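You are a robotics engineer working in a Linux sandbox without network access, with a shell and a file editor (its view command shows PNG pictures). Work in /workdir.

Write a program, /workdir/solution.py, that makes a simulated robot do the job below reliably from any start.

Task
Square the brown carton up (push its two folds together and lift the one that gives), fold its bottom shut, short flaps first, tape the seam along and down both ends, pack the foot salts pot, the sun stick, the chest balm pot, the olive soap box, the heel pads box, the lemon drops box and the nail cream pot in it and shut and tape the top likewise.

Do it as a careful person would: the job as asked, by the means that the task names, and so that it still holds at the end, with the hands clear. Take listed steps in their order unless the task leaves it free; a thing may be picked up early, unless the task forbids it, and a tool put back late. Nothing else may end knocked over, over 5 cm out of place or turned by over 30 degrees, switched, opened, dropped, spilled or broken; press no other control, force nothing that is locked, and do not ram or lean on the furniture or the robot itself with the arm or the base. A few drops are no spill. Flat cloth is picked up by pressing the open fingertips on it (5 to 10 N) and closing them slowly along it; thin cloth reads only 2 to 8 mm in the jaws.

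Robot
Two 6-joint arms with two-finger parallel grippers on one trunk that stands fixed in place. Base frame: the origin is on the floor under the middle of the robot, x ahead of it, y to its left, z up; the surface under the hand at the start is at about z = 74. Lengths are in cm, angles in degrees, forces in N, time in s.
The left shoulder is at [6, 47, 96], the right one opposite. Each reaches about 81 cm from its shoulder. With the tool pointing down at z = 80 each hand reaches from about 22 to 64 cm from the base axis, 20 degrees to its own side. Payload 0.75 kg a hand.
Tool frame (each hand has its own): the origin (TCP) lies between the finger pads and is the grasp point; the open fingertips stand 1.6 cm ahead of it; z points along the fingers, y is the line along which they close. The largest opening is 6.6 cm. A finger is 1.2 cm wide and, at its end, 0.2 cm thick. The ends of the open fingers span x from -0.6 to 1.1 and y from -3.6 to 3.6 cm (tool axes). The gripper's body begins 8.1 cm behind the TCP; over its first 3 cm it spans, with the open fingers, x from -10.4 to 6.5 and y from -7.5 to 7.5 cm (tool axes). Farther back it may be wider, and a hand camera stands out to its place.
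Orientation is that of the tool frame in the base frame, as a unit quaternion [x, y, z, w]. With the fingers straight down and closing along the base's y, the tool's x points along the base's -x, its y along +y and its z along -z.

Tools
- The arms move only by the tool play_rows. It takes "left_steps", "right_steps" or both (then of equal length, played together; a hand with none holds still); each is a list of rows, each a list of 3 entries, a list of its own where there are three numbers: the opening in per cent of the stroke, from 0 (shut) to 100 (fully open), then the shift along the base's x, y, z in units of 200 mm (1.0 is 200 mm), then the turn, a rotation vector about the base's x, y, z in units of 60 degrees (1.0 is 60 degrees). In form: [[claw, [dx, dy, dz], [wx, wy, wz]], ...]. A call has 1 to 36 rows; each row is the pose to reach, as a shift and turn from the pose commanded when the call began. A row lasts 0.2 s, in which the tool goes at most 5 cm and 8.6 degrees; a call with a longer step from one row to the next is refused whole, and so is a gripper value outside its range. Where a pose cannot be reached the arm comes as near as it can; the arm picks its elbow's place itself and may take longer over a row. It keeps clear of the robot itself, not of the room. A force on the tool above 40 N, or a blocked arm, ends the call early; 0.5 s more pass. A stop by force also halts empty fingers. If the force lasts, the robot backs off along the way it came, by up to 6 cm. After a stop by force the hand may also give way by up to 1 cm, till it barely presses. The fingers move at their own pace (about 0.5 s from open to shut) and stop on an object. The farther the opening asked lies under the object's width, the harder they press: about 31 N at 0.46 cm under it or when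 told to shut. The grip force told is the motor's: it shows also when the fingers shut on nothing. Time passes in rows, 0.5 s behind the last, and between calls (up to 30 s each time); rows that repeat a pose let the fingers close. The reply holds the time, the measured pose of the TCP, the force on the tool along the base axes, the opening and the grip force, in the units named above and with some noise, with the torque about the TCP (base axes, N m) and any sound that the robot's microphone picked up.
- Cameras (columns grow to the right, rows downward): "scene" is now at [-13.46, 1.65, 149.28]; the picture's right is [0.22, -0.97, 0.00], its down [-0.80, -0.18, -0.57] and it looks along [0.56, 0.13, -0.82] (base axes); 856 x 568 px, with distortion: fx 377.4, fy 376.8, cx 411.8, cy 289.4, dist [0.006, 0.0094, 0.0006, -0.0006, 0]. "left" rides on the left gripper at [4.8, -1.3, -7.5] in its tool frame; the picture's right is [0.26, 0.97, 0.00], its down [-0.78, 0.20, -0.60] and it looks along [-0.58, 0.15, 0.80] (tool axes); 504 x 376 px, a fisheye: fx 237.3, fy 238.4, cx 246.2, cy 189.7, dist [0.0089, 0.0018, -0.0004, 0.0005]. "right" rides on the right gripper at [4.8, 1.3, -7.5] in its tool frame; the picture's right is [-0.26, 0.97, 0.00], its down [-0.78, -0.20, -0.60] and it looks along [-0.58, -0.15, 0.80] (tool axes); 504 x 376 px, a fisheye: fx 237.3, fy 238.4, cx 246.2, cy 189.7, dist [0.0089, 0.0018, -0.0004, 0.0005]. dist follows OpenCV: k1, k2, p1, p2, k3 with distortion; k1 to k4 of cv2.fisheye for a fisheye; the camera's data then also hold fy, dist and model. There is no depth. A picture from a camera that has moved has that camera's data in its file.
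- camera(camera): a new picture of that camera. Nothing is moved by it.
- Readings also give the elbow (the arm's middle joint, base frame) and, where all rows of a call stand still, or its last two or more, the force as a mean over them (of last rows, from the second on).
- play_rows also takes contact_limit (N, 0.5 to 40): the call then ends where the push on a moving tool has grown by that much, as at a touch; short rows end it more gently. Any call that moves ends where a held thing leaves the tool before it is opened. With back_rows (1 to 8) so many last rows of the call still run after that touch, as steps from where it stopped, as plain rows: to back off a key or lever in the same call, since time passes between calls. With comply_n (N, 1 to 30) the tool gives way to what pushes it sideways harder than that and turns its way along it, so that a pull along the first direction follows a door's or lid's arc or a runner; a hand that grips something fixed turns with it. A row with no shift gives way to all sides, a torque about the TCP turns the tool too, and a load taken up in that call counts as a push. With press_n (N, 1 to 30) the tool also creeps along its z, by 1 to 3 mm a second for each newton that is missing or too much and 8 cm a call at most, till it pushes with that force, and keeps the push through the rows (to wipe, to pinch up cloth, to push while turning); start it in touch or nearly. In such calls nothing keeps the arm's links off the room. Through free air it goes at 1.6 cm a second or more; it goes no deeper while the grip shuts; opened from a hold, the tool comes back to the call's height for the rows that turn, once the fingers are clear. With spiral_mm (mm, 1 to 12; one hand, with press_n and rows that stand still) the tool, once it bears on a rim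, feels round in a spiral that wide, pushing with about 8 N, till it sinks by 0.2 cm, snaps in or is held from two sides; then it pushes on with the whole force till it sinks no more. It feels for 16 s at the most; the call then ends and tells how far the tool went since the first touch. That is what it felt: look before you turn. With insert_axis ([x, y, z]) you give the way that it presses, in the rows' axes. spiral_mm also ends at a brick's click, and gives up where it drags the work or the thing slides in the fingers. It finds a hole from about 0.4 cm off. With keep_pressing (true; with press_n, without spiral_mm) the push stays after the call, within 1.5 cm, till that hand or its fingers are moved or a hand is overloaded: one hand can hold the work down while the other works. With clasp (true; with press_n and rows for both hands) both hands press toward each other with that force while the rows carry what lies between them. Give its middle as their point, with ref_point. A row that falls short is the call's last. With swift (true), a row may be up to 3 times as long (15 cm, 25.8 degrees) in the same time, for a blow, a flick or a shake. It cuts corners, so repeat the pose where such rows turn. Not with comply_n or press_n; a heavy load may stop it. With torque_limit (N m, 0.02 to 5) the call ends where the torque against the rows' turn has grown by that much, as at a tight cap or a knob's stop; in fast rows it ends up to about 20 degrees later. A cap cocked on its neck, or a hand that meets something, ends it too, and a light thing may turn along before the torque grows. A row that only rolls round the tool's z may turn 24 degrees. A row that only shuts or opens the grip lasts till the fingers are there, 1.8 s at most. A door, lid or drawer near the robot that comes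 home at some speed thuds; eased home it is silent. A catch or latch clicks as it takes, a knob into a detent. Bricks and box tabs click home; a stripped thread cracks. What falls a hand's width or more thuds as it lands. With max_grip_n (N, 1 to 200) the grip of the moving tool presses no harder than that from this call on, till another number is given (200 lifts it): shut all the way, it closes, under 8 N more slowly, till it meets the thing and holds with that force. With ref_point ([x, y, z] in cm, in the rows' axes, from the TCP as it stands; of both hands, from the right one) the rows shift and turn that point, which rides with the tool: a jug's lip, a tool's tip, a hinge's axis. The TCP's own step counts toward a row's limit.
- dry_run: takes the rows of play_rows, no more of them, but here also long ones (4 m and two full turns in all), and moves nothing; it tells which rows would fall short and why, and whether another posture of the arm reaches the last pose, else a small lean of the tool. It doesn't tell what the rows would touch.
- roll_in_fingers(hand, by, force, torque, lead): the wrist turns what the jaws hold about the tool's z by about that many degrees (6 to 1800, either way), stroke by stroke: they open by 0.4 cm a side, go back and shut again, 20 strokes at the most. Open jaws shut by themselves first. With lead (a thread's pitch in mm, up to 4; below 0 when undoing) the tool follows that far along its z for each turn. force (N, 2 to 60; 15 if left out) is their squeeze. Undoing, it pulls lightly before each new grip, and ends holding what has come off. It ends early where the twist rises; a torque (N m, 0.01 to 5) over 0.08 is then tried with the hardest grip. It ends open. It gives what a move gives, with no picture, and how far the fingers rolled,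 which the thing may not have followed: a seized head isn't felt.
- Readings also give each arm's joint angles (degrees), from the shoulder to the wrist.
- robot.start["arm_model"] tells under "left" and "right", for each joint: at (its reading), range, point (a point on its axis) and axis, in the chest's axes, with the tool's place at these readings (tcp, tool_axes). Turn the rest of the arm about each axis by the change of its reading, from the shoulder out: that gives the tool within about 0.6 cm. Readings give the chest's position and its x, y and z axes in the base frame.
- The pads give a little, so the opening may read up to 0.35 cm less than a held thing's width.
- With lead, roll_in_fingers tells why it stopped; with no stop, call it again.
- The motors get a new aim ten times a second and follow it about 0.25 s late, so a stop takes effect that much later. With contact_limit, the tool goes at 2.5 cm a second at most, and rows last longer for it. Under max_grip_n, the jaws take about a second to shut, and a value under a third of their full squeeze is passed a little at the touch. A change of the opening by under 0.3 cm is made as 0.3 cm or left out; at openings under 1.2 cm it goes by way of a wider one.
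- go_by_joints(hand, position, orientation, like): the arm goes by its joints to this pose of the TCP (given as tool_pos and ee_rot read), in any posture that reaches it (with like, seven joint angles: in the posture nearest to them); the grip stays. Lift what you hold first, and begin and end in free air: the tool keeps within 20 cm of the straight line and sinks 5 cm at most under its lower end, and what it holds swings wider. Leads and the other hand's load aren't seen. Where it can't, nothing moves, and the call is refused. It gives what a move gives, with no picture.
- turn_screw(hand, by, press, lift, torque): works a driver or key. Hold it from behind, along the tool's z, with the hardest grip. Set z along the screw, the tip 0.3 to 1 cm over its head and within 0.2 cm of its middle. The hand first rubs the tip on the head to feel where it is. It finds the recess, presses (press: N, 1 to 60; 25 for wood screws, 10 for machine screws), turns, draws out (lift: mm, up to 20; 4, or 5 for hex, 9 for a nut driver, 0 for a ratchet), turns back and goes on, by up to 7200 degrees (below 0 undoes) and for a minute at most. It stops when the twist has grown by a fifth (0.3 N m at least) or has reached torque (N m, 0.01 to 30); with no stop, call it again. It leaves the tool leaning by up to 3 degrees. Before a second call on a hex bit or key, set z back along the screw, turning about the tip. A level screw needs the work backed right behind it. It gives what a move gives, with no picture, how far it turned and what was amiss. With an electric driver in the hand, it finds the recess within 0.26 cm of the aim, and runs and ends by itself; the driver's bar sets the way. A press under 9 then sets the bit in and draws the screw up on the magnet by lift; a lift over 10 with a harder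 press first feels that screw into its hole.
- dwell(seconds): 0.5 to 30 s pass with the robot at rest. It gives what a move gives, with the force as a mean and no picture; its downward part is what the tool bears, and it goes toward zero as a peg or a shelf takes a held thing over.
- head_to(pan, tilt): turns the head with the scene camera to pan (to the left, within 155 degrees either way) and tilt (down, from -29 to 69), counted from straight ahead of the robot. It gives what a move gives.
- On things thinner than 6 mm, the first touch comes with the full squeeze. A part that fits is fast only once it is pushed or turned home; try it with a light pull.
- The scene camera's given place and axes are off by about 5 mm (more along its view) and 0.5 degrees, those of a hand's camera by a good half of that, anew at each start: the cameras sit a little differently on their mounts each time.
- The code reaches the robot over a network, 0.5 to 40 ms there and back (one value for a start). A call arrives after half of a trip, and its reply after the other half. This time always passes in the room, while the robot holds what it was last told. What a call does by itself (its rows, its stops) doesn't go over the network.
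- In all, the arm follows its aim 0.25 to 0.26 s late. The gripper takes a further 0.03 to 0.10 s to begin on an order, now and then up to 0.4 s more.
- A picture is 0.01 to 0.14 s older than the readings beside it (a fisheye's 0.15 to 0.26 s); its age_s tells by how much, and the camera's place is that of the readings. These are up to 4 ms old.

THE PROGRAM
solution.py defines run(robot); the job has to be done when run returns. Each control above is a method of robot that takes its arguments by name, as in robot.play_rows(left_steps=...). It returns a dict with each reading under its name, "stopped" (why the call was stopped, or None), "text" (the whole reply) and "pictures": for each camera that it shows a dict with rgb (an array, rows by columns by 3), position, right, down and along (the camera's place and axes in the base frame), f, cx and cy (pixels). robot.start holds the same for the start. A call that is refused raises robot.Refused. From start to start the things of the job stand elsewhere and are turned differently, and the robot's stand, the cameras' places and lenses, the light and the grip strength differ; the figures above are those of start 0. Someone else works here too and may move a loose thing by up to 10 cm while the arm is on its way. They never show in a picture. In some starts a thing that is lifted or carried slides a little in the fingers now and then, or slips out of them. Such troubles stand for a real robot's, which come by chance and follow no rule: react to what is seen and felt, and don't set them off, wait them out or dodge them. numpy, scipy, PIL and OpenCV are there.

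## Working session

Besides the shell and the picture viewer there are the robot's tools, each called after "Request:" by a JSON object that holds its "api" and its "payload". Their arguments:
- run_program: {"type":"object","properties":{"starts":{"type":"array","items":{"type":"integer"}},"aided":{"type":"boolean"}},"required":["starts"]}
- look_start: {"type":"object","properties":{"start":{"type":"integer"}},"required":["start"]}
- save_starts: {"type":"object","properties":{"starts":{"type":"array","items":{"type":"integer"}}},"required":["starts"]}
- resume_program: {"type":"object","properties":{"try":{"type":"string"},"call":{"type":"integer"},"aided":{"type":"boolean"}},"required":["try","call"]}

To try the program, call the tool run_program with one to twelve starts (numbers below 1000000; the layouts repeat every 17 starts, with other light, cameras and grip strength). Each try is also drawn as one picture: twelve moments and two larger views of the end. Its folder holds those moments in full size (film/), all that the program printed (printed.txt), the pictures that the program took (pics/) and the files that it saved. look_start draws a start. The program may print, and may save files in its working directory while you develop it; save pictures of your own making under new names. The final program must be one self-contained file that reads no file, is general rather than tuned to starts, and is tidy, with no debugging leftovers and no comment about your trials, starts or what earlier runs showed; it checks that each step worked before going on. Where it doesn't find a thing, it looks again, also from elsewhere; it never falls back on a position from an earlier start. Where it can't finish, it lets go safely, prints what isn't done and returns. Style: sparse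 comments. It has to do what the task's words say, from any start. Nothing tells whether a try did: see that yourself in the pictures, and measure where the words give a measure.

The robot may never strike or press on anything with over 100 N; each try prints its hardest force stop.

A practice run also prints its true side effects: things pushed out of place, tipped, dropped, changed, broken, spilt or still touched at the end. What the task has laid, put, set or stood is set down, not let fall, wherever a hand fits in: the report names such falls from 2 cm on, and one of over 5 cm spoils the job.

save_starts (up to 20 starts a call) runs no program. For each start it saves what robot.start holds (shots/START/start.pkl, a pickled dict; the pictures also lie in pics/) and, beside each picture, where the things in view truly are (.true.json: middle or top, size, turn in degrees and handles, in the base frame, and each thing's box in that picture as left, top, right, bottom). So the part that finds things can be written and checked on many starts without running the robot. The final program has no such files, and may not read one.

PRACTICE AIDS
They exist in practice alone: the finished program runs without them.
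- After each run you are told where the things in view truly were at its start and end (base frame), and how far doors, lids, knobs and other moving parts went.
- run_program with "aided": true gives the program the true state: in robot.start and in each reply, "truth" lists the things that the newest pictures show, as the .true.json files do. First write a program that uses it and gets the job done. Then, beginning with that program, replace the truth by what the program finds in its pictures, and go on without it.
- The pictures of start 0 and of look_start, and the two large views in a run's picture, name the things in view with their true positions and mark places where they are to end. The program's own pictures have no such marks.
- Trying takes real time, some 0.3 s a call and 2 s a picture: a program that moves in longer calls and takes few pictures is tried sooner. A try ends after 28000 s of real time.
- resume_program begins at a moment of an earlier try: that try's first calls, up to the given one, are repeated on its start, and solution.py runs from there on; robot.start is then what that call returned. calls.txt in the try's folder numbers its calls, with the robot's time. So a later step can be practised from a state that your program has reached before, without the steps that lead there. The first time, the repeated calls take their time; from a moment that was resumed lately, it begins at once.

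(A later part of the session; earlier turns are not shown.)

Request:
{"api": "run_program", "payload": {"starts": [44,46,49,50,51,52,53,54,55,56,57,58]}}

```text
start 44: the program ran to its end; ended at 1371 s after 847 calls; force stops 0; side effects: none; picture: runs/141_start44/film.png
truly, at the start (base frame, cm): foot salts pot middle [70.1, 21.8, 77.7], turned 72.0 degrees; brown carton inside top [36.7, 8.5, 82.7], turned -89.0 degrees; sun stick middle [51.7, -22.4, 78.8], turned -165.0 degrees; chest balm pot middle [47.2, 36.0, 77.0], turned 31.0 degrees; olive soap box middle [34.9, 35.7, 78.6], turned -119.0 degrees; heel pads box middle [61.7, -5.1, 76.3], turned -89.0 degrees; lemon drops box middle [29.6, -26.9, 77.9], turned 7.0 degrees; nail cream pot middle [39.9, 23.8, 77.4], turned -113.0 degrees; brown carton back bottom flap middle [32.6, -6.6, 76.0], turned to 0.0 degrees (shut 90.0, open 0.0); brown carton back wall middle [41.5, -6.4, 76.0], turned to 178.0 degrees (shut 90.0, open 0.0); packing board middle [41.3, 1.1, 74.4], turned -89.0 degrees; brown carton back top flap middle [50.4, -6.2, 76.0], turned to 0.0 degrees (shut 90.0, open 0.0); brown carton front bottom flap middle [32.2, 8.4, 75.1], turned to 0.0 degrees (shut 90.0, open 0.0); brown carton left bottom flap middle [32.5, 11.9, 75.7], turned to 0.0 degrees (shut 90.0, open 0.0); brown carton left wall middle [41.0, 12.1, 75.7], turned to 2.0 degrees (shut 90.0, open 0.0); brown carton front top flap middle [50.0, 8.8, 75.1], turned to 0.0 degrees (shut 90.0, open 0.0)
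truly, at the end (base frame, cm): brown carton middle [46.2, -6.5, 80.1], turned -46.0 degrees; red tape gun middle [42.9, -37.9, 77.8], turned 0.0 degrees; brown carton back top flap middle [38.1, -14.7, 85.2], turned to 90.2 degrees (shut 90.0, open 0.0); brown carton right top flap middle [45.8, -17.3, 84.8], turned to 90.0 degrees (shut 90.0, open 0.0); brown carton back wall middle [35.4, -17.4, 80.1], turned to 91.7 degrees (shut 90.0, open 0.0); brown carton front top flap middle [43.4, -9.1, 85.2], turned to 90.3 degrees (shut 90.0, open 0.0); brown carton left top flap middle [35.8, -6.5, 84.8], turned to 90.0 degrees (shut 90.0, open 0.0)
truly, parts that move: brown carton back bottom flap turns from 90 (shut) to 0 (open) degrees: 0 at the start, 0 to 90.1 on the way, 90.1 at the end; brown carton back wall turns from 90 (shut) to 0 (open) degrees: 178 at the start, 91.6 to 178 on the way, 91.7 at the end; brown carton back top flap turns from 90 (shut) to 0 (open) degrees: 0 at the start, -51.8 to 90.3 on the way, 90.2 at the end; brown carton front bottom flap turns from 90 (shut) to 0 (open) degrees: 0 at the start, 0 to 90.1 on the way, 90 at the end; brown carton left bottom flap turns from 90 (shut) to 0 (open) degrees: 0 at the start, 0 to 89.8 on the way, 89.8 at the end; brown carton left wall turns from 90 (shut) to 0 (open) degrees: 2 at the start, 2 to 88.4 on the way, 88.3 at the end; brown carton front top flap turns from 90 (shut) to 0 (open) degrees: 0 at the start, -45.9 to 90.3 on the way, 90.3 at the end; brown carton left top flap turns from 90 (shut) to 0 (open) degrees: 0 at the start, 0 to 101.7 on the way, 90 at the end
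Once more: the heel pads box slipped.
Once more: the lemon drops box slipped.
The carton is packed, shut and taped.

start 46: the program ran to its end; ended at 1279 s after 788 calls; force stops 0; side effects: none; picture: runs/141_start46/film.png
truly, at the start (base frame, cm): foot salts pot middle [45.0, 29.9, 78.6], turned -25.0 degrees; brown carton inside top [32.0, 4.0, 82.7], turned -89.0 degrees; sun stick middle [47.2, -26.2, 78.8], turned 165.0 degrees; chest balm pot middle [52.6, 4.8, 77.0], turned -6.0 degrees; olive soap box middle [31.5, 29.5, 78.6], turned 118.0 degrees; heel pads box middle [41.0, -27.1, 78.4], turned -112.0 degrees; lemon drops box middle [32.2, -28.3, 77.9], turned -3.0 degrees; nail cream pot middle [31.4, 19.5, 77.4], turned 164.0 degrees; brown carton back wall middle [36.8, -10.9, 76.0], turned to 178.0 degrees (shut 90.0, open 0.0); brown carton back bottom flap middle [28.0, -11.1, 76.0], turned to 0.0 degrees (shut 90.0, open 0.0); packing board middle [36.7, -3.4, 74.4], turned -89.0 degrees; brown carton back top flap middle [45.7, -10.7, 76.0], turned to 0.0 degrees (shut 90.0, open 0.0); brown carton front bottom flap middle [27.6, 3.9, 75.1], turned to 0.0 degrees (shut 90.0, open 0.0); brown carton left wall middle [36.4, 7.6, 75.7], turned to 2.0 degrees (shut 90.0, open 0.0); brown carton left bottom flap middle [27.9, 7.4, 75.7], turned to 0.0 degrees (shut 90.0, open 0.0); brown carton front top flap middle [45.4, 4.3, 75.1], turned to 0.0 degrees (shut 90.0, open 0.0)
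truly, at the end (base frame, cm): brown carton middle [46.5, -6.2, 80.1], turned -45.0 degrees; red tape gun middle [37.4, -42.6, 77.8], turned 0.0 degrees; brown carton back top flap middle [38.5, -14.4, 85.2], turned to 90.2 degrees (shut 90.0, open 0.0); brown carton right top flap middle [46.4, -16.8, 84.8], turned to 89.9 degrees (shut 90.0, open 0.0); brown carton back wall middle [35.8, -17.1, 80.1], turned to 90.4 degrees (shut 90.0, open 0.0); brown carton front top flap middle [43.8, -8.9, 85.2], turned to 90.2 degrees (shut 90.0, open 0.0); brown carton left top flap middle [35.9, -6.4, 84.8], turned to 89.9 degrees (shut 90.0, open 0.0)
truly, parts that move: brown carton back wall turns from 90 (shut) to 0 (open) degrees: 178 at the start, 45 to 178 on the way, 90.4 at the end; brown carton back bottom flap turns from 90 (shut) to 0 (open) degrees: 0 at the start, -7.1 to 90.3 on the way, 90.1 at the end; brown carton back top flap turns from 90 (shut) to 0 (open) degrees: 0 at the start, -99 to 90.3 on the way, 90.2 at the end; brown carton front bottom flap turns from 90 (shut) to 0 (open) degrees: 0 at the start, -2.3 to 90.3 on the way, 90 at the end; brown carton left wall turns from 90 (shut) to 0 (open) degrees: 2 at the start, 2 to 135 on the way, 89.6 at the end; brown carton left bottom flap turns from 90 (shut) to 0 (open) degrees: 0 at the start, 0 to 111.7 on the way, 89.8 at the end; brown carton front top flap turns from 90 (shut) to 0 (open) degrees: 0 at the start, -87.8 to 90.3 on the way, 90.2 at the end; brown carton left top flap turns from 90 (shut) to 0 (open) degrees: 0 at the start, 0 to 101.7 on the way, 89.9 at the end
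The carton is packed, shut and taped.

start 49: the program ran to its end; ended at 1217 s after 755 calls; force stops 0; side effects: none; picture: runs/141_start49/film.png
truly, at the start (base frame, cm): foot salts pot middle [58.1, 13.4, 78.6], turned 45.0 degrees; brown carton inside top [37.1, 8.5, 82.7], turned -87.0 degrees; sun stick middle [54.0, -19.0, 78.8], turned -73.0 degrees; chest balm pot middle [56.1, 28.3, 77.0], turned 117.0 degrees; olive soap box middle [32.4, 35.1, 78.6], turned -33.0 degrees; heel pads box middle [50.7, -25.6, 78.4], turned -128.0 degrees; lemon drops box middle [30.8, -24.6, 77.9], turned 125.0 degrees; nail cream pot middle [37.9, 29.1, 77.4], turned -82.0 degrees; brown carton back bottom flap middle [33.4, -6.7, 76.0], turned to 0.0 degrees (shut 90.0, open 0.0); brown carton back wall middle [42.3, -6.2, 76.0], turned to 178.0 degrees (shut 90.0, open 0.0); brown carton left bottom flap middle [32.9, 11.8, 75.7], turned to 0.0 degrees (shut 90.0, open 0.0); brown carton front bottom flap middle [32.7, 8.3, 75.1], turned to 0.0 degrees (shut 90.0, open 0.0); packing board middle [41.9, 1.3, 74.4], turned -87.0 degrees; brown carton left wall middle [41.3, 12.3, 75.7], turned to 2.0 degrees (shut 90.0, open 0.0); brown carton back top flap middle [51.2, -5.7, 76.0], turned to 0.0 degrees (shut 90.0, open 0.0); brown carton left top flap middle [49.8, 12.7, 75.7], turned to 0.0 degrees (shut 90.0, open 0.0)
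truly, at the end (base frame, cm): brown carton middle [47.1, -6.3, 80.1], turned -45.0 degrees; red tape gun middle [43.7, -37.7, 77.8], turned 2.0 degrees; brown carton back top flap middle [39.3, -14.8, 85.2], turned to 90.2 degrees (shut 90.0, open 0.0); brown carton back wall middle [36.6, -17.5, 80.1], turned to 91.9 degrees (shut 90.0, open 0.0); brown carton front top flap middle [44.4, -9.0, 85.2], turned to 90.2 degrees (shut 90.0, open 0.0); brown carton left top flap middle [36.7, -6.6, 84.8], turned to 89.9 degrees (shut 90.0, open 0.0)
truly, parts that move: brown carton back bottom flap turns from 90 (shut) to 0 (open) degrees: 0 at the start, -7.8 to 90.3 on the way, 90.1 at the end; brown carton back wall turns from 90 (shut) to 0 (open) degrees: 178 at the start, 45 to 178 on the way, 91.9 at the end; brown carton left bottom flap turns from 90 (shut) to 0 (open) degrees: 0 at the start, 0 to 111.9 on the way, 89.8 at the end; brown carton front bottom flap turns from 90 (shut) to 0 (open) degrees: 0 at the start, -3.6 to 90.3 on the way, 90 at the end; brown carton left wall turns from 90 (shut) to 0 (open) degrees: 2 at the start, 2 to 96.1 on the way, 88.1 at the end; brown carton back top flap turns from 90 (shut) to 0 (open) degrees: 0 at the start, -100.5 to 90.3 on the way, 90.2 at the end; brown carton left top flap turns from 90 (shut) to 0 (open) degrees: 0 at the start, 0 to 101.7 on the way, 89.9 at the end; brown carton front top flap turns from 90 (shut) to 0 (open) degrees: 0 at the start, -84.1 to 90.3 on the way, 90.2 at the end
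The carton is packed, shut and taped.

start 50: the program ran to its end; ended at 1553 s after 958 calls; force stops 0; side effects: none; picture: runs/141_start50/film.png
truly, at the start (base frame, cm): foot salts pot middle [64.9, 20.9, 76.2], turned 83.0 degrees; brown carton inside top [38.0, 1.0, 82.7], turned -90.0 degrees; sun stick middle [65.3, -14.8, 75.7], turned -92.0 degrees; chest balm pot middle [59.3, -4.7, 77.0], turned -84.0 degrees; olive soap box middle [44.5, 25.8, 78.6], turned -173.0 degrees; heel pads box middle [53.6, -30.3, 78.4], turned 52.0 degrees; lemon drops box middle [30.8, -34.2, 77.9], turned 11.0 degrees; nail cream pot middle [35.2, 22.0, 77.4], turned 6.0 degrees; brown carton back bottom flap middle [33.6, -14.0, 76.0], turned to 0.0 degrees (shut 90.0, open 0.0); brown carton back wall middle [42.5, -14.0, 76.0], turned to 178.0 degrees (shut 90.0, open 0.0); packing board middle [42.5, -6.5, 74.4], turned -90.0 degrees; brown carton front bottom flap middle [33.6, 1.0, 75.1], turned to 0.0 degrees (shut 90.0, open 0.0); brown carton left bottom flap middle [34.0, 4.5, 75.7], turned to 0.0 degrees (shut 90.0, open 0.0); brown carton left wall middle [42.5, 4.5, 75.7], turned to 2.0 degrees (shut 90.0, open 0.0); brown carton back top flap middle [51.4, -14.0, 76.0], turned to 0.0 degrees (shut 90.0, open 0.0); brown carton front top flap middle [51.4, 1.0, 75.1], turned to 0.0 degrees (shut 90.0, open 0.0)
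truly, at the end (base frame, cm): brown carton middle [47.0, -5.7, 80.1], turned -45.0 degrees; red tape gun middle [43.2, -46.0, 77.8], turned -1.0 degrees; brown carton back top flap middle [38.9, -14.0, 85.2], turned to 90.2 degrees (shut 90.0, open 0.0); brown carton right top flap middle [46.8, -16.4, 84.8], turned to 89.9 degrees (shut 90.0, open 0.0); brown carton back wall middle [36.2, -16.7, 80.1], turned to 90.5 degrees (shut 90.0, open 0.0); brown carton front top flap middle [44.3, -8.4, 85.2], turned to 90.2 degrees (shut 90.0, open 0.0); brown carton left top flap middle [36.4, -6.0, 84.8], turned to 89.9 degrees (shut 90.0, open 0.0)
truly, parts that move: brown carton back bottom flap turns from 90 (shut) to 0 (open) degrees: 0 at the start, -13.7 to 90.4 on the way, 90 at the end; brown carton back wall turns from 90 (shut) to 0 (open) degrees: 178 at the start, 45 to 178 on the way, 90.5 at the end; brown carton front bottom flap turns from 90 (shut) to 0 (open) degrees: 0 at the start, -17.9 to 90.3 on the way, 90 at the end; brown carton left bottom flap turns from 90 (shut) to 0 (open) degrees: 0 at the start, 0 to 111.5 on the way, 89.8 at the end; brown carton left wall turns from 90 (shut) to 0 (open) degrees: 2 at the start, 2 to 99.5 on the way, 89.5 at the end; brown carton back top flap turns from 90 (shut) to 0 (open) degrees: 0 at the start, -102.1 to 90.3 on the way, 90.2 at the end; brown carton front top flap turns from 90 (shut) to 0 (open) degrees: 0 at the start, -87.2 to 90.3 on the way, 90.2 at the end; brown carton left top flap turns from 90 (shut) to 0 (open) degrees: 0 at the start, 0 to 101.8 on the way, 89.9 at the end
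Once more: the lemon drops box is not where it was.
Once more: the sun stick slipped.
Once more: the tape gun slipped.
The carton is packed, shut and taped.

start 51: the program ran to its end; ended at 1262 s after 776 calls; force stops 0; side effects: none; picture: runs/141_start51/film.png
truly, at the start (base frame, cm): foot salts pot middle [58.0, 31.0, 78.6], turned 7.0 degrees; brown carton inside top [37.6, 3.8, 82.7], turned -90.0 degrees; sun stick middle [66.0, -32.1, 75.7], turned -95.0 degrees; chest balm pot middle [47.1, 28.7, 77.0], turned 162.0 degrees; olive soap box middle [39.6, 19.2, 78.6], turned -70.0 degrees; heel pads box middle [57.5, -9.6, 78.4], turned -106.0 degrees; lemon drops box middle [42.0, -31.5, 77.9], turned 17.0 degrees; nail cream pot middle [34.1, 29.8, 77.4], turned 127.0 degrees; brown carton back bottom flap middle [33.2, -11.2, 76.0], turned to 0.0 degrees (shut 90.0, open 0.0); brown carton back wall middle [42.1, -11.2, 76.0], turned to 178.0 degrees (shut 90.0, open 0.0); packing board middle [42.1, -3.7, 74.4], turned -90.0 degrees; brown carton left bottom flap middle [33.6, 7.3, 75.7], turned to 0.0 degrees (shut 90.0, open 0.0); brown carton front bottom flap middle [33.2, 3.8, 75.1], turned to 0.0 degrees (shut 90.0, open 0.0); brown carton left wall middle [42.1, 7.3, 75.7], turned to 2.0 degrees (shut 90.0, open 0.0); brown carton back top flap middle [50.9, -11.2, 76.0], turned to 0.0 degrees (shut 90.0, open 0.0); brown carton front top flap middle [51.0, 3.7, 75.1], turned to 0.0 degrees (shut 90.0, open 0.0)
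truly, at the end (base frame, cm): brown carton middle [46.3, -6.6, 80.1], turned -46.0 degrees; red tape gun middle [42.4, -43.3, 77.8], turned -2.0 degrees; brown carton back top flap middle [38.1, -14.8, 85.2], turned to 90.2 degrees (shut 90.0, open 0.0); brown carton back wall middle [35.4, -17.4, 80.1], turned to 90.4 degrees (shut 90.0, open 0.0); brown carton front top flap middle [43.6, -9.3, 85.2], turned to 90.2 degrees (shut 90.0, open 0.0); brown carton left top flap middle [35.7, -6.7, 84.8], turned to 89.9 degrees (shut 90.0, open 0.0)
truly, parts that move: brown carton back bottom flap turns from 90 (shut) to 0 (open) degrees: 0 at the start, -7.8 to 90.3 on the way, 90 at the end; brown carton back wall turns from 90 (shut) to 0 (open) degrees: 178 at the start, 45 to 178 on the way, 90.4 at the end; brown carton left bottom flap turns from 90 (shut) to 0 (open) degrees: 0 at the start, 0 to 111.9 on the way, 89.8 at the end; brown carton front bottom flap turns from 90 (shut) to 0 (open) degrees: 0 at the start, -2.1 to 90.3 on the way, 90 at the end; brown carton left wall turns from 90 (shut) to 0 (open) degrees: 2 at the start, 2 to 96.1 on the way, 89.6 at the end; brown carton back top flap turns from 90 (shut) to 0 (open) degrees: 0 at the start, -101.6 to 90.3 on the way, 90.2 at the end; brown carton front top flap turns from 90 (shut) to 0 (open) degrees: 0 at the start, -89.2 to 90.3 on the way, 90.2 at the end; brown carton left top flap turns from 90 (shut) to 0 (open) degrees: 0 at the start, 0 to 101.7 on the way, 89.9 at the end
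The carton is packed, shut and taped.

start 52: the program ran to its end; ended at 1272 s after 795 calls; force stops 0; side effects: none; picture: runs/141_start52/film.png
truly, at the start (base frame, cm): foot salts pot middle [54.0, 7.9, 78.6], turned 25.0 degrees; brown carton inside top [33.0, 6.0, 82.7], turned -90.0 degrees; sun stick middle [52.0, -22.6, 78.8], turned -163.0 degrees; chest balm pot middle [62.3, 28.5, 76.1], turned -100.0 degrees; olive soap box middle [37.2, 33.1, 78.6], turned 13.0 degrees; heel pads box middle [65.8, -28.4, 77.5], turned 111.0 degrees; lemon drops box middle [29.6, -23.6, 77.9], turned 28.0 degrees; nail cream pot middle [40.5, 25.3, 77.4], turned 8.0 degrees; brown carton back wall middle [37.5, -9.0, 76.0], turned to 178.0 degrees (shut 90.0, open 0.0); brown carton back bottom flap middle [28.6, -9.0, 76.0], turned to 0.0 degrees (shut 90.0, open 0.0); packing board middle [37.5, -1.5, 74.4], turned -90.0 degrees; brown carton back top flap middle [46.4, -9.0, 76.0], turned to 0.0 degrees (shut 90.0, open 0.0); brown carton front bottom flap middle [28.6, 6.0, 75.1], turned to 0.0 degrees (shut 90.0, open 0.0); brown carton left wall middle [37.5, 9.5, 75.7], turned to 2.0 degrees (shut 90.0, open 0.0); brown carton left bottom flap middle [29.0, 9.5, 75.7], turned to 0.0 degrees (shut 90.0, open 0.0); brown carton front top flap middle [46.4, 6.0, 75.1], turned to 0.0 degrees (shut 90.0, open 0.0)
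truly, at the end (base frame, cm): brown carton middle [46.2, -6.0, 80.1], turned -45.0 degrees; red tape gun middle [37.7, -40.9, 77.8], turned -2.0 degrees; brown carton back top flap middle [38.4, -14.5, 85.2], turned to 90.2 degrees (shut 90.0, open 0.0); brown carton right top flap middle [46.0, -16.9, 84.8], turned to 89.9 degrees (shut 90.0, open 0.0); brown carton back wall middle [35.6, -17.2, 80.1], turned to 92.0 degrees (shut 90.0, open 0.0); brown carton right wall middle [48.8, -19.6, 80.1], turned to 88.0 degrees (shut 90.0, open 0.0); brown carton front top flap middle [43.5, -8.7, 85.2], turned to 90.2 degrees (shut 90.0, open 0.0); brown carton left top flap middle [35.8, -6.3, 84.8], turned to 89.9 degrees (shut 90.0, open 0.0)
truly, parts that move: brown carton back wall turns from 90 (shut) to 0 (open) degrees: 178 at the start, 45 to 178 on the way, 92 at the end; brown carton back bottom flap turns from 90 (shut) to 0 (open) degrees: 0 at the start, -7.5 to 90.4 on the way, 90 at the end; brown carton back top flap turns from 90 (shut) to 0 (open) degrees: 0 at the start, -101 to 90.3 on the way, 90.2 at the end; brown carton front bottom flap turns from 90 (shut) to 0 (open) degrees: 0 at the start, -2.3 to 90.3 on the way, 90 at the end; brown carton left wall turns from 90 (shut) to 0 (open) degrees: 2 at the start, 2 to 95.7 on the way, 88 at the end; brown carton left bottom flap turns from 90 (shut) to 0 (open) degrees: 0 at the start, 0 to 111.7 on the way, 89.8 at the end; brown carton front top flap turns from 90 (shut) to 0 (open) degrees: 0 at the start, -90.8 to 90.3 on the way, 90.2 at the end; brown carton left top flap turns from 90 (shut) to 0 (open) degrees: 0 at the start, 0 to 101.7 on the way, 89.9 at the end
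Once more: the sun stick slipped.
The carton is packed, shut and taped.

start 53: the program ran to its end; ended at 1399 s after 853 calls; force stops 0; side effects: none; picture: runs/141_start53/film.png
truly, at the start (base frame, cm): foot salts pot middle [58.5, 2.2, 77.9], turned 83.0 degrees; brown carton inside top [33.0, 1.0, 82.7], turned -90.0 degrees; sun stick middle [53.9, -34.2, 78.8], turned -14.0 degrees; chest balm pot middle [51.5, 26.4, 77.0], turned 97.0 degrees; olive soap box middle [30.3, 26.1, 78.6], turned 143.0 degrees; heel pads box middle [57.8, -24.8, 77.2], turned -108.0 degrees; lemon drops box middle [27.2, -32.7, 77.9], turned -98.0 degrees; nail cream pot middle [37.4, 28.8, 77.4], turned -21.0 degrees; brown carton back wall middle [37.5, -14.0, 76.0], turned to 178.0 degrees (shut 90.0, open 0.0); brown carton back top flap middle [46.4, -14.0, 76.0], turned to 0.0 degrees (shut 90.0, open 0.0); brown carton left wall middle [37.5, 4.5, 75.7], turned to 2.0 degrees (shut 90.0, open 0.0); brown carton left bottom flap middle [29.0, 4.5, 75.7], turned to 0.0 degrees (shut 90.0, open 0.0); brown carton back bottom flap middle [28.6, -14.0, 76.0], turned to 0.0 degrees (shut 90.0, open 0.0); packing board middle [37.5, -6.5, 74.4], turned -90.0 degrees; brown carton front bottom flap middle [28.6, 1.0, 75.1], turned to 0.0 degrees (shut 90.0, open 0.0); brown carton left top flap middle [46.0, 4.5, 75.7], turned to 0.0 degrees (shut 90.0, open 0.0)
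truly, at the end (base frame, cm): brown carton middle [47.2, -5.5, 80.1], turned -45.0 degrees; red tape gun middle [38.0, -45.8, 77.8], turned -1.0 degrees; brown carton back top flap middle [39.4, -14.0, 85.2], turned to 90.2 degrees (shut 90.0, open 0.0); brown carton back wall middle [36.7, -16.7, 80.1], turned to 91.9 degrees (shut 90.0, open 0.0); brown carton front top flap middle [44.6, -8.2, 85.2], turned to 90.3 degrees (shut 90.0, open 0.0); brown carton left top flap middle [36.8, -5.9, 84.8], turned to 89.9 degrees (shut 90.0, open 0.0)
truly, parts that move: brown carton back wall turns from 90 (shut) to 0 (open) degrees: 178 at the start, 45 to 178 on the way, 91.9 at the end; brown carton back top flap turns from 90 (shut) to 0 (open) degrees: 0 at the start, -100.7 to 90.3 on the way, 90.2 at the end; brown carton left wall turns from 90 (shut) to 0 (open) degrees: 2 at the start, 2 to 96.4 on the way, 88.1 at the end; brown carton left bottom flap turns from 90 (shut) to 0 (open) degrees: 0 at the start, 0 to 111.8 on the way, 89.8 at the end; brown carton back bottom flap turns from 90 (shut) to 0 (open) degrees: 0 at the start, -17.9 to 90.3 on the way, 90.1 at the end; brown carton front bottom flap turns from 90 (shut) to 0 (open) degrees: 0 at the start, -23.2 to 90.3 on the way, 90 at the end; brown carton left top flap turns from 90 (shut) to 0 (open) degrees: 0 at the start, 0 to 101.7 on the way, 89.9 at the end; brown carton front top flap turns from 90 (shut) to 0 (open) degrees: 0 at the start, -89.4 to 90.3 on the way, 90.3 at the end
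The carton is packed, shut and taped.

start 54: the program ran to its end; ended at 902 s after 563 calls; force stops 0; side effects: none; picture: runs/141_start54/film.png
truly, at the start (base frame, cm): foot salts pot middle [63.8, 16.5, 77.7], turned -75.0 degrees; brown carton inside top [36.1, 1.3, 82.7], turned -88.0 degrees; sun stick middle [45.9, -31.3, 78.8], turned -70.0 degrees; chest balm pot middle [45.6, 22.1, 77.0], turned -33.0 degrees; olive soap box middle [37.2, 29.0, 78.6], turned -160.0 degrees; heel pads box middle [58.2, -21.8, 78.4], turned 118.0 degrees; lemon drops box middle [31.8, -27.7, 77.9], turned 34.0 degrees; nail cream pot middle [31.4, 22.3, 77.4], turned 12.0 degrees; brown carton back bottom flap middle [32.2, -13.8, 76.0], turned to 0.0 degrees (shut 90.0, open 0.0); brown carton back wall middle [41.1, -13.5, 76.0], turned to 178.0 degrees (shut 90.0, open 0.0); packing board middle [40.8, -6.1, 74.4], turned -88.0 degrees; brown carton front bottom flap middle [31.7, 1.2, 75.1], turned to 0.0 degrees (shut 90.0, open 0.0); brown carton left bottom flap middle [32.0, 4.7, 75.7], turned to 0.0 degrees (shut 90.0, open 0.0); brown carton back top flap middle [50.0, -13.3, 76.0], turned to 0.0 degrees (shut 90.0, open 0.0); brown carton left wall middle [40.5, 4.9, 75.7], turned to 2.0 degrees (shut 90.0, open 0.0); brown carton front top flap middle [49.5, 1.7, 75.1], turned to 0.0 degrees (shut 90.0, open 0.0)
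truly, at the end (base frame, cm): brown carton middle [28.2, -10.7, 87.5], turned -134.0 degrees; foot salts pot middle [52.5, 36.1, 78.6], turned -15.0 degrees; brown carton inside top [33.8, -16.0, 92.0], turned -134.0 degrees; sun stick middle [45.6, -57.4, 77.9], turned -160.0 degrees; chest balm pot middle [44.4, 35.9, 77.0], turned 56.0 degrees; olive soap box middle [36.4, 35.8, 78.6], turned 0.0 degrees; heel pads box middle [54.1, -57.0, 77.5], turned 1.0 degrees; lemon drops box middle [37.6, -57.6, 77.0], turned 0.0 degrees; nail cream pot middle [28.2, 35.6, 77.4], turned 163.0 degrees; brown carton right bottom flap middle [28.7, -21.3, 92.4], turned to 87.0 degrees (shut 90.0, open 0.0); brown carton back bottom flap middle [37.2, -19.3, 95.1], turned to 49.8 degrees (shut 90.0, open 0.0); brown carton right wall middle [26.0, -24.1, 87.5], turned to 89.8 degrees (shut 90.0, open 0.0); brown carton back wall middle [39.3, -21.4, 87.5], turned to 90.2 degrees (shut 90.0, open 0.0); brown carton front bottom flap middle [30.3, -12.7, 95.1], turned to 48.8 degrees (shut 90.0, open 0.0); red tape gun middle [42.4, -44.7, 77.8], turned -3.0 degrees; brown carton right top flap middle [26.0, -24.1, 79.1], turned to -0.0 degrees (shut 90.0, open 0.0)
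truly, parts that move: brown carton back bottom flap turns from 90 (shut) to 0 (open) degrees: 0 at the start, -19.6 to 90.3 on the way, 49.8 at the end; brown carton back wall turns from 90 (shut) to 0 (open) degrees: 178 at the start, 46.4 to 178 on the way, 90.2 at the end; brown carton front bottom flap turns from 90 (shut) to 0 (open) degrees: 0 at the start, -19.2 to 90.3 on the way, 48.8 at the end; brown carton left bottom flap turns from 90 (shut) to 0 (open) degrees: 0 at the start, 0 to 112 on the way, 86.9 at the end; brown carton back top flap turns from 90 (shut) to 0 (open) degrees: 0 at the start, 0 to 1.5 on the way, 1.5 at the end; brown carton left wall turns from 90 (shut) to 0 (open) degrees: 2 at the start, 2 to 96 on the way, 89.8 at the end; brown carton front top flap turns from 90 (shut) to 0 (open) degrees: 0 at the start, -3.8 to 1.5 on the way, -0.1 at the end; brown carton left top flap turns from 90 (shut) to 0 (open) degrees: 0 at the start, 0 to 0 on the way, 0 at the end
Once more: the tape gun slipped.
Once more: the left arm has no room at the carton.
Once more: the left arm has no room at the carton.
Stopped, because the carton is not to be made out. Not done: folding and taping its bottom; putting the tape gun back; turning it over; packing the goods; folding and taping its top; putting the tape gun back; drawing the hands back.

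start 55: the program ran to its end; ended at 1415 s after 862 calls; force stops 0; side effects: pk gun is still touched; picture: runs/141_start55/film.png
truly, at the start (base frame, cm): foot salts pot middle [58.7, -1.2, 78.6], turned -24.0 degrees; brown carton inside top [38.0, 6.0, 82.7], turned -90.0 degrees; sun stick middle [62.8, -23.2, 77.9], turned 92.0 degrees; chest balm pot middle [60.6, 33.2, 76.8], turned -178.0 degrees; olive soap box middle [33.7, 31.1, 78.6], turned 66.0 degrees; heel pads box middle [56.9, -26.5, 78.4], turned 78.0 degrees; lemon drops box middle [42.3, -29.1, 77.9], turned 69.0 degrees; nail cream pot middle [37.9, 22.3, 77.4], turned -175.0 degrees; brown carton back bottom flap middle [33.6, -9.0, 76.0], turned to 0.0 degrees (shut 90.0, open 0.0); brown carton back wall middle [42.5, -9.0, 76.0], turned to 178.0 degrees (shut 90.0, open 0.0); brown carton left bottom flap middle [34.0, 9.5, 75.7], turned to 0.0 degrees (shut 90.0, open 0.0); brown carton left wall middle [42.5, 9.5, 75.7], turned to 2.0 degrees (shut 90.0, open 0.0); packing board middle [42.5, -1.5, 74.4], turned -90.0 degrees; brown carton back top flap middle [51.4, -9.0, 76.0], turned to 0.0 degrees (shut 90.0, open 0.0); brown carton front bottom flap middle [33.6, 6.0, 75.1], turned to 0.0 degrees (shut 90.0, open 0.0); brown carton left top flap middle [51.0, 9.5, 75.7], turned to 0.0 degrees (shut 90.0, open 0.0)
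truly, at the end (base frame, cm): brown carton middle [48.0, -6.0, 80.1], turned -46.0 degrees; red tape gun middle [29.3, -30.0, 80.6], turned -32.0 degrees; brown carton back top flap middle [40.1, -14.4, 85.2], turned to 89.9 degrees (shut 90.0, open 0.0); brown carton back wall middle [37.4, -17.1, 80.2], turned to 92.0 degrees (shut 90.0, open 0.0); brown carton right wall middle [50.5, -19.6, 80.1], turned to 88.0 degrees (shut 90.0, open 0.0); brown carton front top flap middle [45.3, -8.7, 85.2], turned to 89.9 degrees (shut 90.0, open 0.0); brown carton left top flap middle [37.6, -6.2, 84.8], turned to 89.7 degrees (shut 90.0, open 0.0)
truly, parts that move: brown carton back bottom flap turns from 90 (shut) to 0 (open) degrees: 0 at the start, -8 to 90.4 on the way, 90 at the end; brown carton back wall turns from 90 (shut) to 0 (open) degrees: 178 at the start, 45 to 178 on the way, 92 at the end; brown carton left bottom flap turns from 90 (shut) to 0 (open) degrees: 0 at the start, 0 to 111.8 on the way, 89.8 at the end; brown carton left wall turns from 90 (shut) to 0 (open) degrees: 2 at the start, 2 to 97 on the way, 88 at the end; brown carton back top flap turns from 90 (shut) to 0 (open) degrees: 0 at the start, -103 to 90.3 on the way, 89.9 at the end; brown carton front bottom flap turns from 90 (shut) to 0 (open) degrees: 0 at the start, -2.1 to 90.3 on the way, 90 at the end; brown carton left top flap turns from 90 (shut) to 0 (open) degrees: 0 at the start, 0 to 101.7 on the way, 89.7 at the end; brown carton front top flap turns from 90 (shut) to 0 (open) degrees: 0 at the start, -89.4 to 90.3 on the way, 89.9 at the end
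Once more: the nail cream pot is not where it was.
Once more: the right arm has no room at the gun handle.
Once more: the right arm has no room at the gun handle.
Once more: the right arm has no room at the gun handle.
Stopped, because the right arm has no room at the gun handle. Not done: putting the tape gun back; drawing the hands back.

start 56: the program ran to its end; ended at 1285 s after 792 calls; force stops 0; side effects: none; picture: runs/141_start56/film.png
truly, at the start (base frame, cm): foot salts pot middle [55.7, 35.1, 78.6], turned -176.0 degrees; brown carton inside top [36.8, 10.4, 82.7], turned -89.0 degrees; sun stick middle [57.9, -1.1, 78.8], turned 156.0 degrees; chest balm pot middle [57.7, 21.5, 77.0], turned 74.0 degrees; olive soap box middle [32.0, 35.4, 78.6], turned -146.0 degrees; heel pads box middle [51.1, -19.1, 78.4], turned -47.0 degrees; lemon drops box middle [41.5, -21.5, 77.9], turned 69.0 degrees; nail cream pot middle [43.6, 31.5, 77.4], turned 128.0 degrees; brown carton back bottom flap middle [32.7, -4.6, 76.0], turned to 0.0 degrees (shut 90.0, open 0.0); brown carton back wall middle [41.6, -4.5, 76.0], turned to 178.0 degrees (shut 90.0, open 0.0); packing board middle [41.5, 3.0, 74.4], turned -89.0 degrees; brown carton back top flap middle [50.5, -4.3, 76.0], turned to 0.0 degrees (shut 90.0, open 0.0); brown carton front bottom flap middle [32.4, 10.3, 75.1], turned to 0.0 degrees (shut 90.0, open 0.0); brown carton left bottom flap middle [32.7, 13.9, 75.7], turned to 0.0 degrees (shut 90.0, open 0.0); brown carton left wall middle [41.2, 14.0, 75.7], turned to 2.0 degrees (shut 90.0, open 0.0); brown carton front top flap middle [50.2, 10.7, 75.1], turned to 0.0 degrees (shut 90.0, open 0.0)
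truly, at the end (base frame, cm): brown carton middle [46.4, -5.8, 80.1], turned -45.0 degrees; red tape gun middle [42.8, -36.2, 77.8], turned 1.0 degrees; brown carton back top flap middle [38.7, -14.4, 85.2], turned to 90.2 degrees (shut 90.0, open 0.0); brown carton back wall middle [36.0, -17.1, 80.1], turned to 91.9 degrees (shut 90.0, open 0.0); brown carton front top flap middle [43.7, -8.5, 85.2], turned to 90.3 degrees (shut 90.0, open 0.0); brown carton left top flap middle [36.0, -6.2, 84.8], turned to 89.9 degrees (shut 90.0, open 0.0)
truly, parts that move: brown carton back bottom flap turns from 90 (shut) to 0 (open) degrees: 0 at the start, -7.7 to 90.4 on the way, 90.1 at the end; brown carton back wall turns from 90 (shut) to 0 (open) degrees: 178 at the start, 45 to 178 on the way, 91.9 at the end; brown carton back top flap turns from 90 (shut) to 0 (open) degrees: 0 at the start, -100.7 to 90.3 on the way, 90.2 at the end; brown carton front bottom flap turns from 90 (shut) to 0 (open) degrees: 0 at the start, -2.4 to 90.3 on the way, 90 at the end; brown carton left bottom flap turns from 90 (shut) to 0 (open) degrees: 0 at the start, 0 to 111.5 on the way, 89.8 at the end; brown carton left wall turns from 90 (shut) to 0 (open) degrees: 2 at the start, 2 to 96.2 on the way, 88.1 at the end; brown carton front top flap turns from 90 (shut) to 0 (open) degrees: 0 at the start, -90.8 to 90.3 on the way, 90.3 at the end; brown carton left top flap turns from 90 (shut) to 0 (open) degrees: 0 at the start, 0 to 101.7 on the way, 89.9 at the end
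The carton is packed, shut and taped.

start 57: the program ran to its end; ended at 1324 s after 812 calls; force stops 2, the hardest at 40 N; side effects: none; picture: runs/141_start57/film.png
truly, at the start (base frame, cm): foot salts pot middle [55.7, 22.8, 78.6], turned -135.0 degrees; brown carton inside top [37.0, 7.1, 82.7], turned -89.0 degrees; sun stick middle [65.7, -12.4, 75.7], turned 92.0 degrees; chest balm pot middle [57.7, 14.1, 77.0], turned -12.0 degrees; olive soap box middle [43.5, 30.0, 78.6], turned 65.0 degrees; heel pads box middle [46.1, -26.4, 78.4], turned -89.0 degrees; lemon drops box middle [39.4, -24.2, 77.9], turned 48.0 degrees; nail cream pot middle [30.6, 22.7, 77.4], turned -53.0 degrees; brown carton back bottom flap middle [32.9, -8.0, 76.0], turned to 0.0 degrees (shut 90.0, open 0.0); brown carton back wall middle [41.8, -7.8, 76.0], turned to 178.0 degrees (shut 90.0, open 0.0); packing board middle [41.6, -0.3, 74.4], turned -89.0 degrees; brown carton back top flap middle [50.7, -7.6, 76.0], turned to 0.0 degrees (shut 90.0, open 0.0); brown carton front bottom flap middle [32.6, 7.0, 75.1], turned to 0.0 degrees (shut 90.0, open 0.0); brown carton left bottom flap middle [32.9, 10.6, 75.7], turned to 0.0 degrees (shut 90.0, open 0.0); brown carton left wall middle [41.4, 10.7, 75.7], turned to 2.0 degrees (shut 90.0, open 0.0); red tape gun middle [43.7, -39.2, 77.8], turned 1.0 degrees
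truly, at the end (base frame, cm): brown carton middle [47.3, -4.9, 80.1], turned -43.0 degrees; red tape gun middle [43.5, -39.1, 77.8], turned 0.0 degrees; brown carton back top flap middle [39.5, -13.4, 85.2], turned to 90.2 degrees (shut 90.0, open 0.0); brown carton back wall middle [36.9, -16.2, 80.1], turned to 90.6 degrees (shut 90.0, open 0.0); brown carton right top flap middle [47.4, -15.6, 84.8], turned to 89.9 degrees (shut 90.0, open 0.0); brown carton front top flap middle [44.7, -7.7, 85.2], turned to 90.2 degrees (shut 90.0, open 0.0); brown carton left top flap middle [36.7, -5.5, 84.8], turned to 89.9 degrees (shut 90.0, open 0.0)
truly, parts that move: brown carton back bottom flap turns from 90 (shut) to 0 (open) degrees: 0 at the start, -8.4 to 90.3 on the way, 90.1 at the end; brown carton back wall turns from 90 (shut) to 0 (open) degrees: 178 at the start, 45 to 178 on the way, 90.6 at the end; brown carton back top flap turns from 90 (shut) to 0 (open) degrees: 0 at the start, -97.8 to 90.3 on the way, 90.2 at the end; brown carton front bottom flap turns from 90 (shut) to 0 (open) degrees: 0 at the start, -1.5 to 90.3 on the way, 90.1 at the end; brown carton left bottom flap turns from 90 (shut) to 0 (open) degrees: 0 at the start, 0 to 111.7 on the way, 89.8 at the end; brown carton left wall turns from 90 (shut) to 0 (open) degrees: 2 at the start, 2 to 96 on the way, 89.4 at the end; brown carton left top flap turns from 90 (shut) to 0 (open) degrees: 0 at the start, 0 to 101.7 on the way, 89.9 at the end; brown carton front top flap turns from 90 (shut) to 0 (open) degrees: 0 at the start, -92.1 to 90.3 on the way, 90.2 at the end
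Once more: the hand met something at the sun stick.
Once more: the hand met something at the sun stick.
The carton is packed, shut and taped.

start 58: the program ran to its end; ended at 1274 s after 778 calls; force stops 0; side effects: none; picture: runs/141_start58/film.png
truly, at the start (base frame, cm): brown carton middle [40.4, 0.6, 75.1], turned -88.0 degrees; foot salts pot middle [47.0, 15.7, 78.6], turned 97.0 degrees; brown carton inside top [35.9, 0.4, 82.7], turned -88.0 degrees; sun stick middle [70.4, -29.2, 77.9], turned 131.0 degrees; chest balm pot middle [48.6, 28.5, 77.0], turned 85.0 degrees; olive soap box middle [33.9, 24.2, 78.6], turned -146.0 degrees; heel pads box middle [47.6, -27.4, 78.4], turned -174.0 degrees; lemon drops box middle [32.7, -30.1, 77.9], turned 178.0 degrees; nail cream pot middle [41.8, 26.6, 77.4], turned -167.0 degrees; brown carton back bottom flap middle [32.0, -14.7, 76.0], turned to 0.0 degrees (shut 90.0, open 0.0); brown carton back wall middle [40.9, -14.4, 76.0], turned to 178.0 degrees (shut 90.0, open 0.0); packing board middle [40.7, -6.9, 74.4], turned -88.0 degrees; brown carton front bottom flap middle [31.5, 0.3, 75.1], turned to 0.0 degrees (shut 90.0, open 0.0); brown carton back top flap middle [49.8, -14.1, 76.0], turned to 0.0 degrees (shut 90.0, open 0.0); brown carton left wall middle [40.3, 4.1, 75.7], turned to 2.0 degrees (shut 90.0, open 0.0); brown carton left bottom flap middle [31.8, 3.8, 75.7], turned to 0.0 degrees (shut 90.0, open 0.0)
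truly, at the end (base frame, cm): brown carton middle [47.0, -5.3, 80.1], turned -46.0 degrees; red tape gun middle [42.7, -46.1, 77.8], turned 1.0 degrees; brown carton back top flap middle [39.1, -13.7, 85.2], turned to 90.2 degrees (shut 90.0, open 0.0); brown carton back wall middle [36.3, -16.4, 80.1], turned to 92.0 degrees (shut 90.0, open 0.0); brown carton front top flap middle [44.2, -7.9, 85.2], turned to 90.2 degrees (shut 90.0, open 0.0); brown carton left top flap middle [36.6, -5.5, 84.8], turned to 89.9 degrees (shut 90.0, open 0.0)
truly, parts that move: brown carton back bottom flap turns from 90 (shut) to 0 (open) degrees: 0 at the start, -6.1 to 90.4 on the way, 90.1 at the end; brown carton back wall turns from 90 (shut) to 0 (open) degrees: 178 at the start, 45 to 178 on the way, 92 at the end; brown carton front bottom flap turns from 90 (shut) to 0 (open) degrees: 0 at the start, -2.5 to 90.3 on the way, 90 at the end; brown carton back top flap turns from 90 (shut) to 0 (open) degrees: 0 at the start, -99.9 to 90.3 on the way, 90.2 at the end; brown carton left wall turns from 90 (shut) to 0 (open) degrees: 2 at the start, 2 to 98 on the way, 88 at the end; brown carton left bottom flap turns from 90 (shut) to 0 (open) degrees: 0 at the start, 0 to 112.1 on the way, 89.8 at the end; brown carton left top flap turns from 90 (shut) to 0 (open) degrees: 0 at the start, 0 to 101.7 on the way, 89.9 at the end; brown carton front top flap turns from 90 (shut) to 0 (open) degrees: 0 at the start, -92.7 to 90.3 on the way, 90.2 at the end
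The carton is packed, shut and taped.
```

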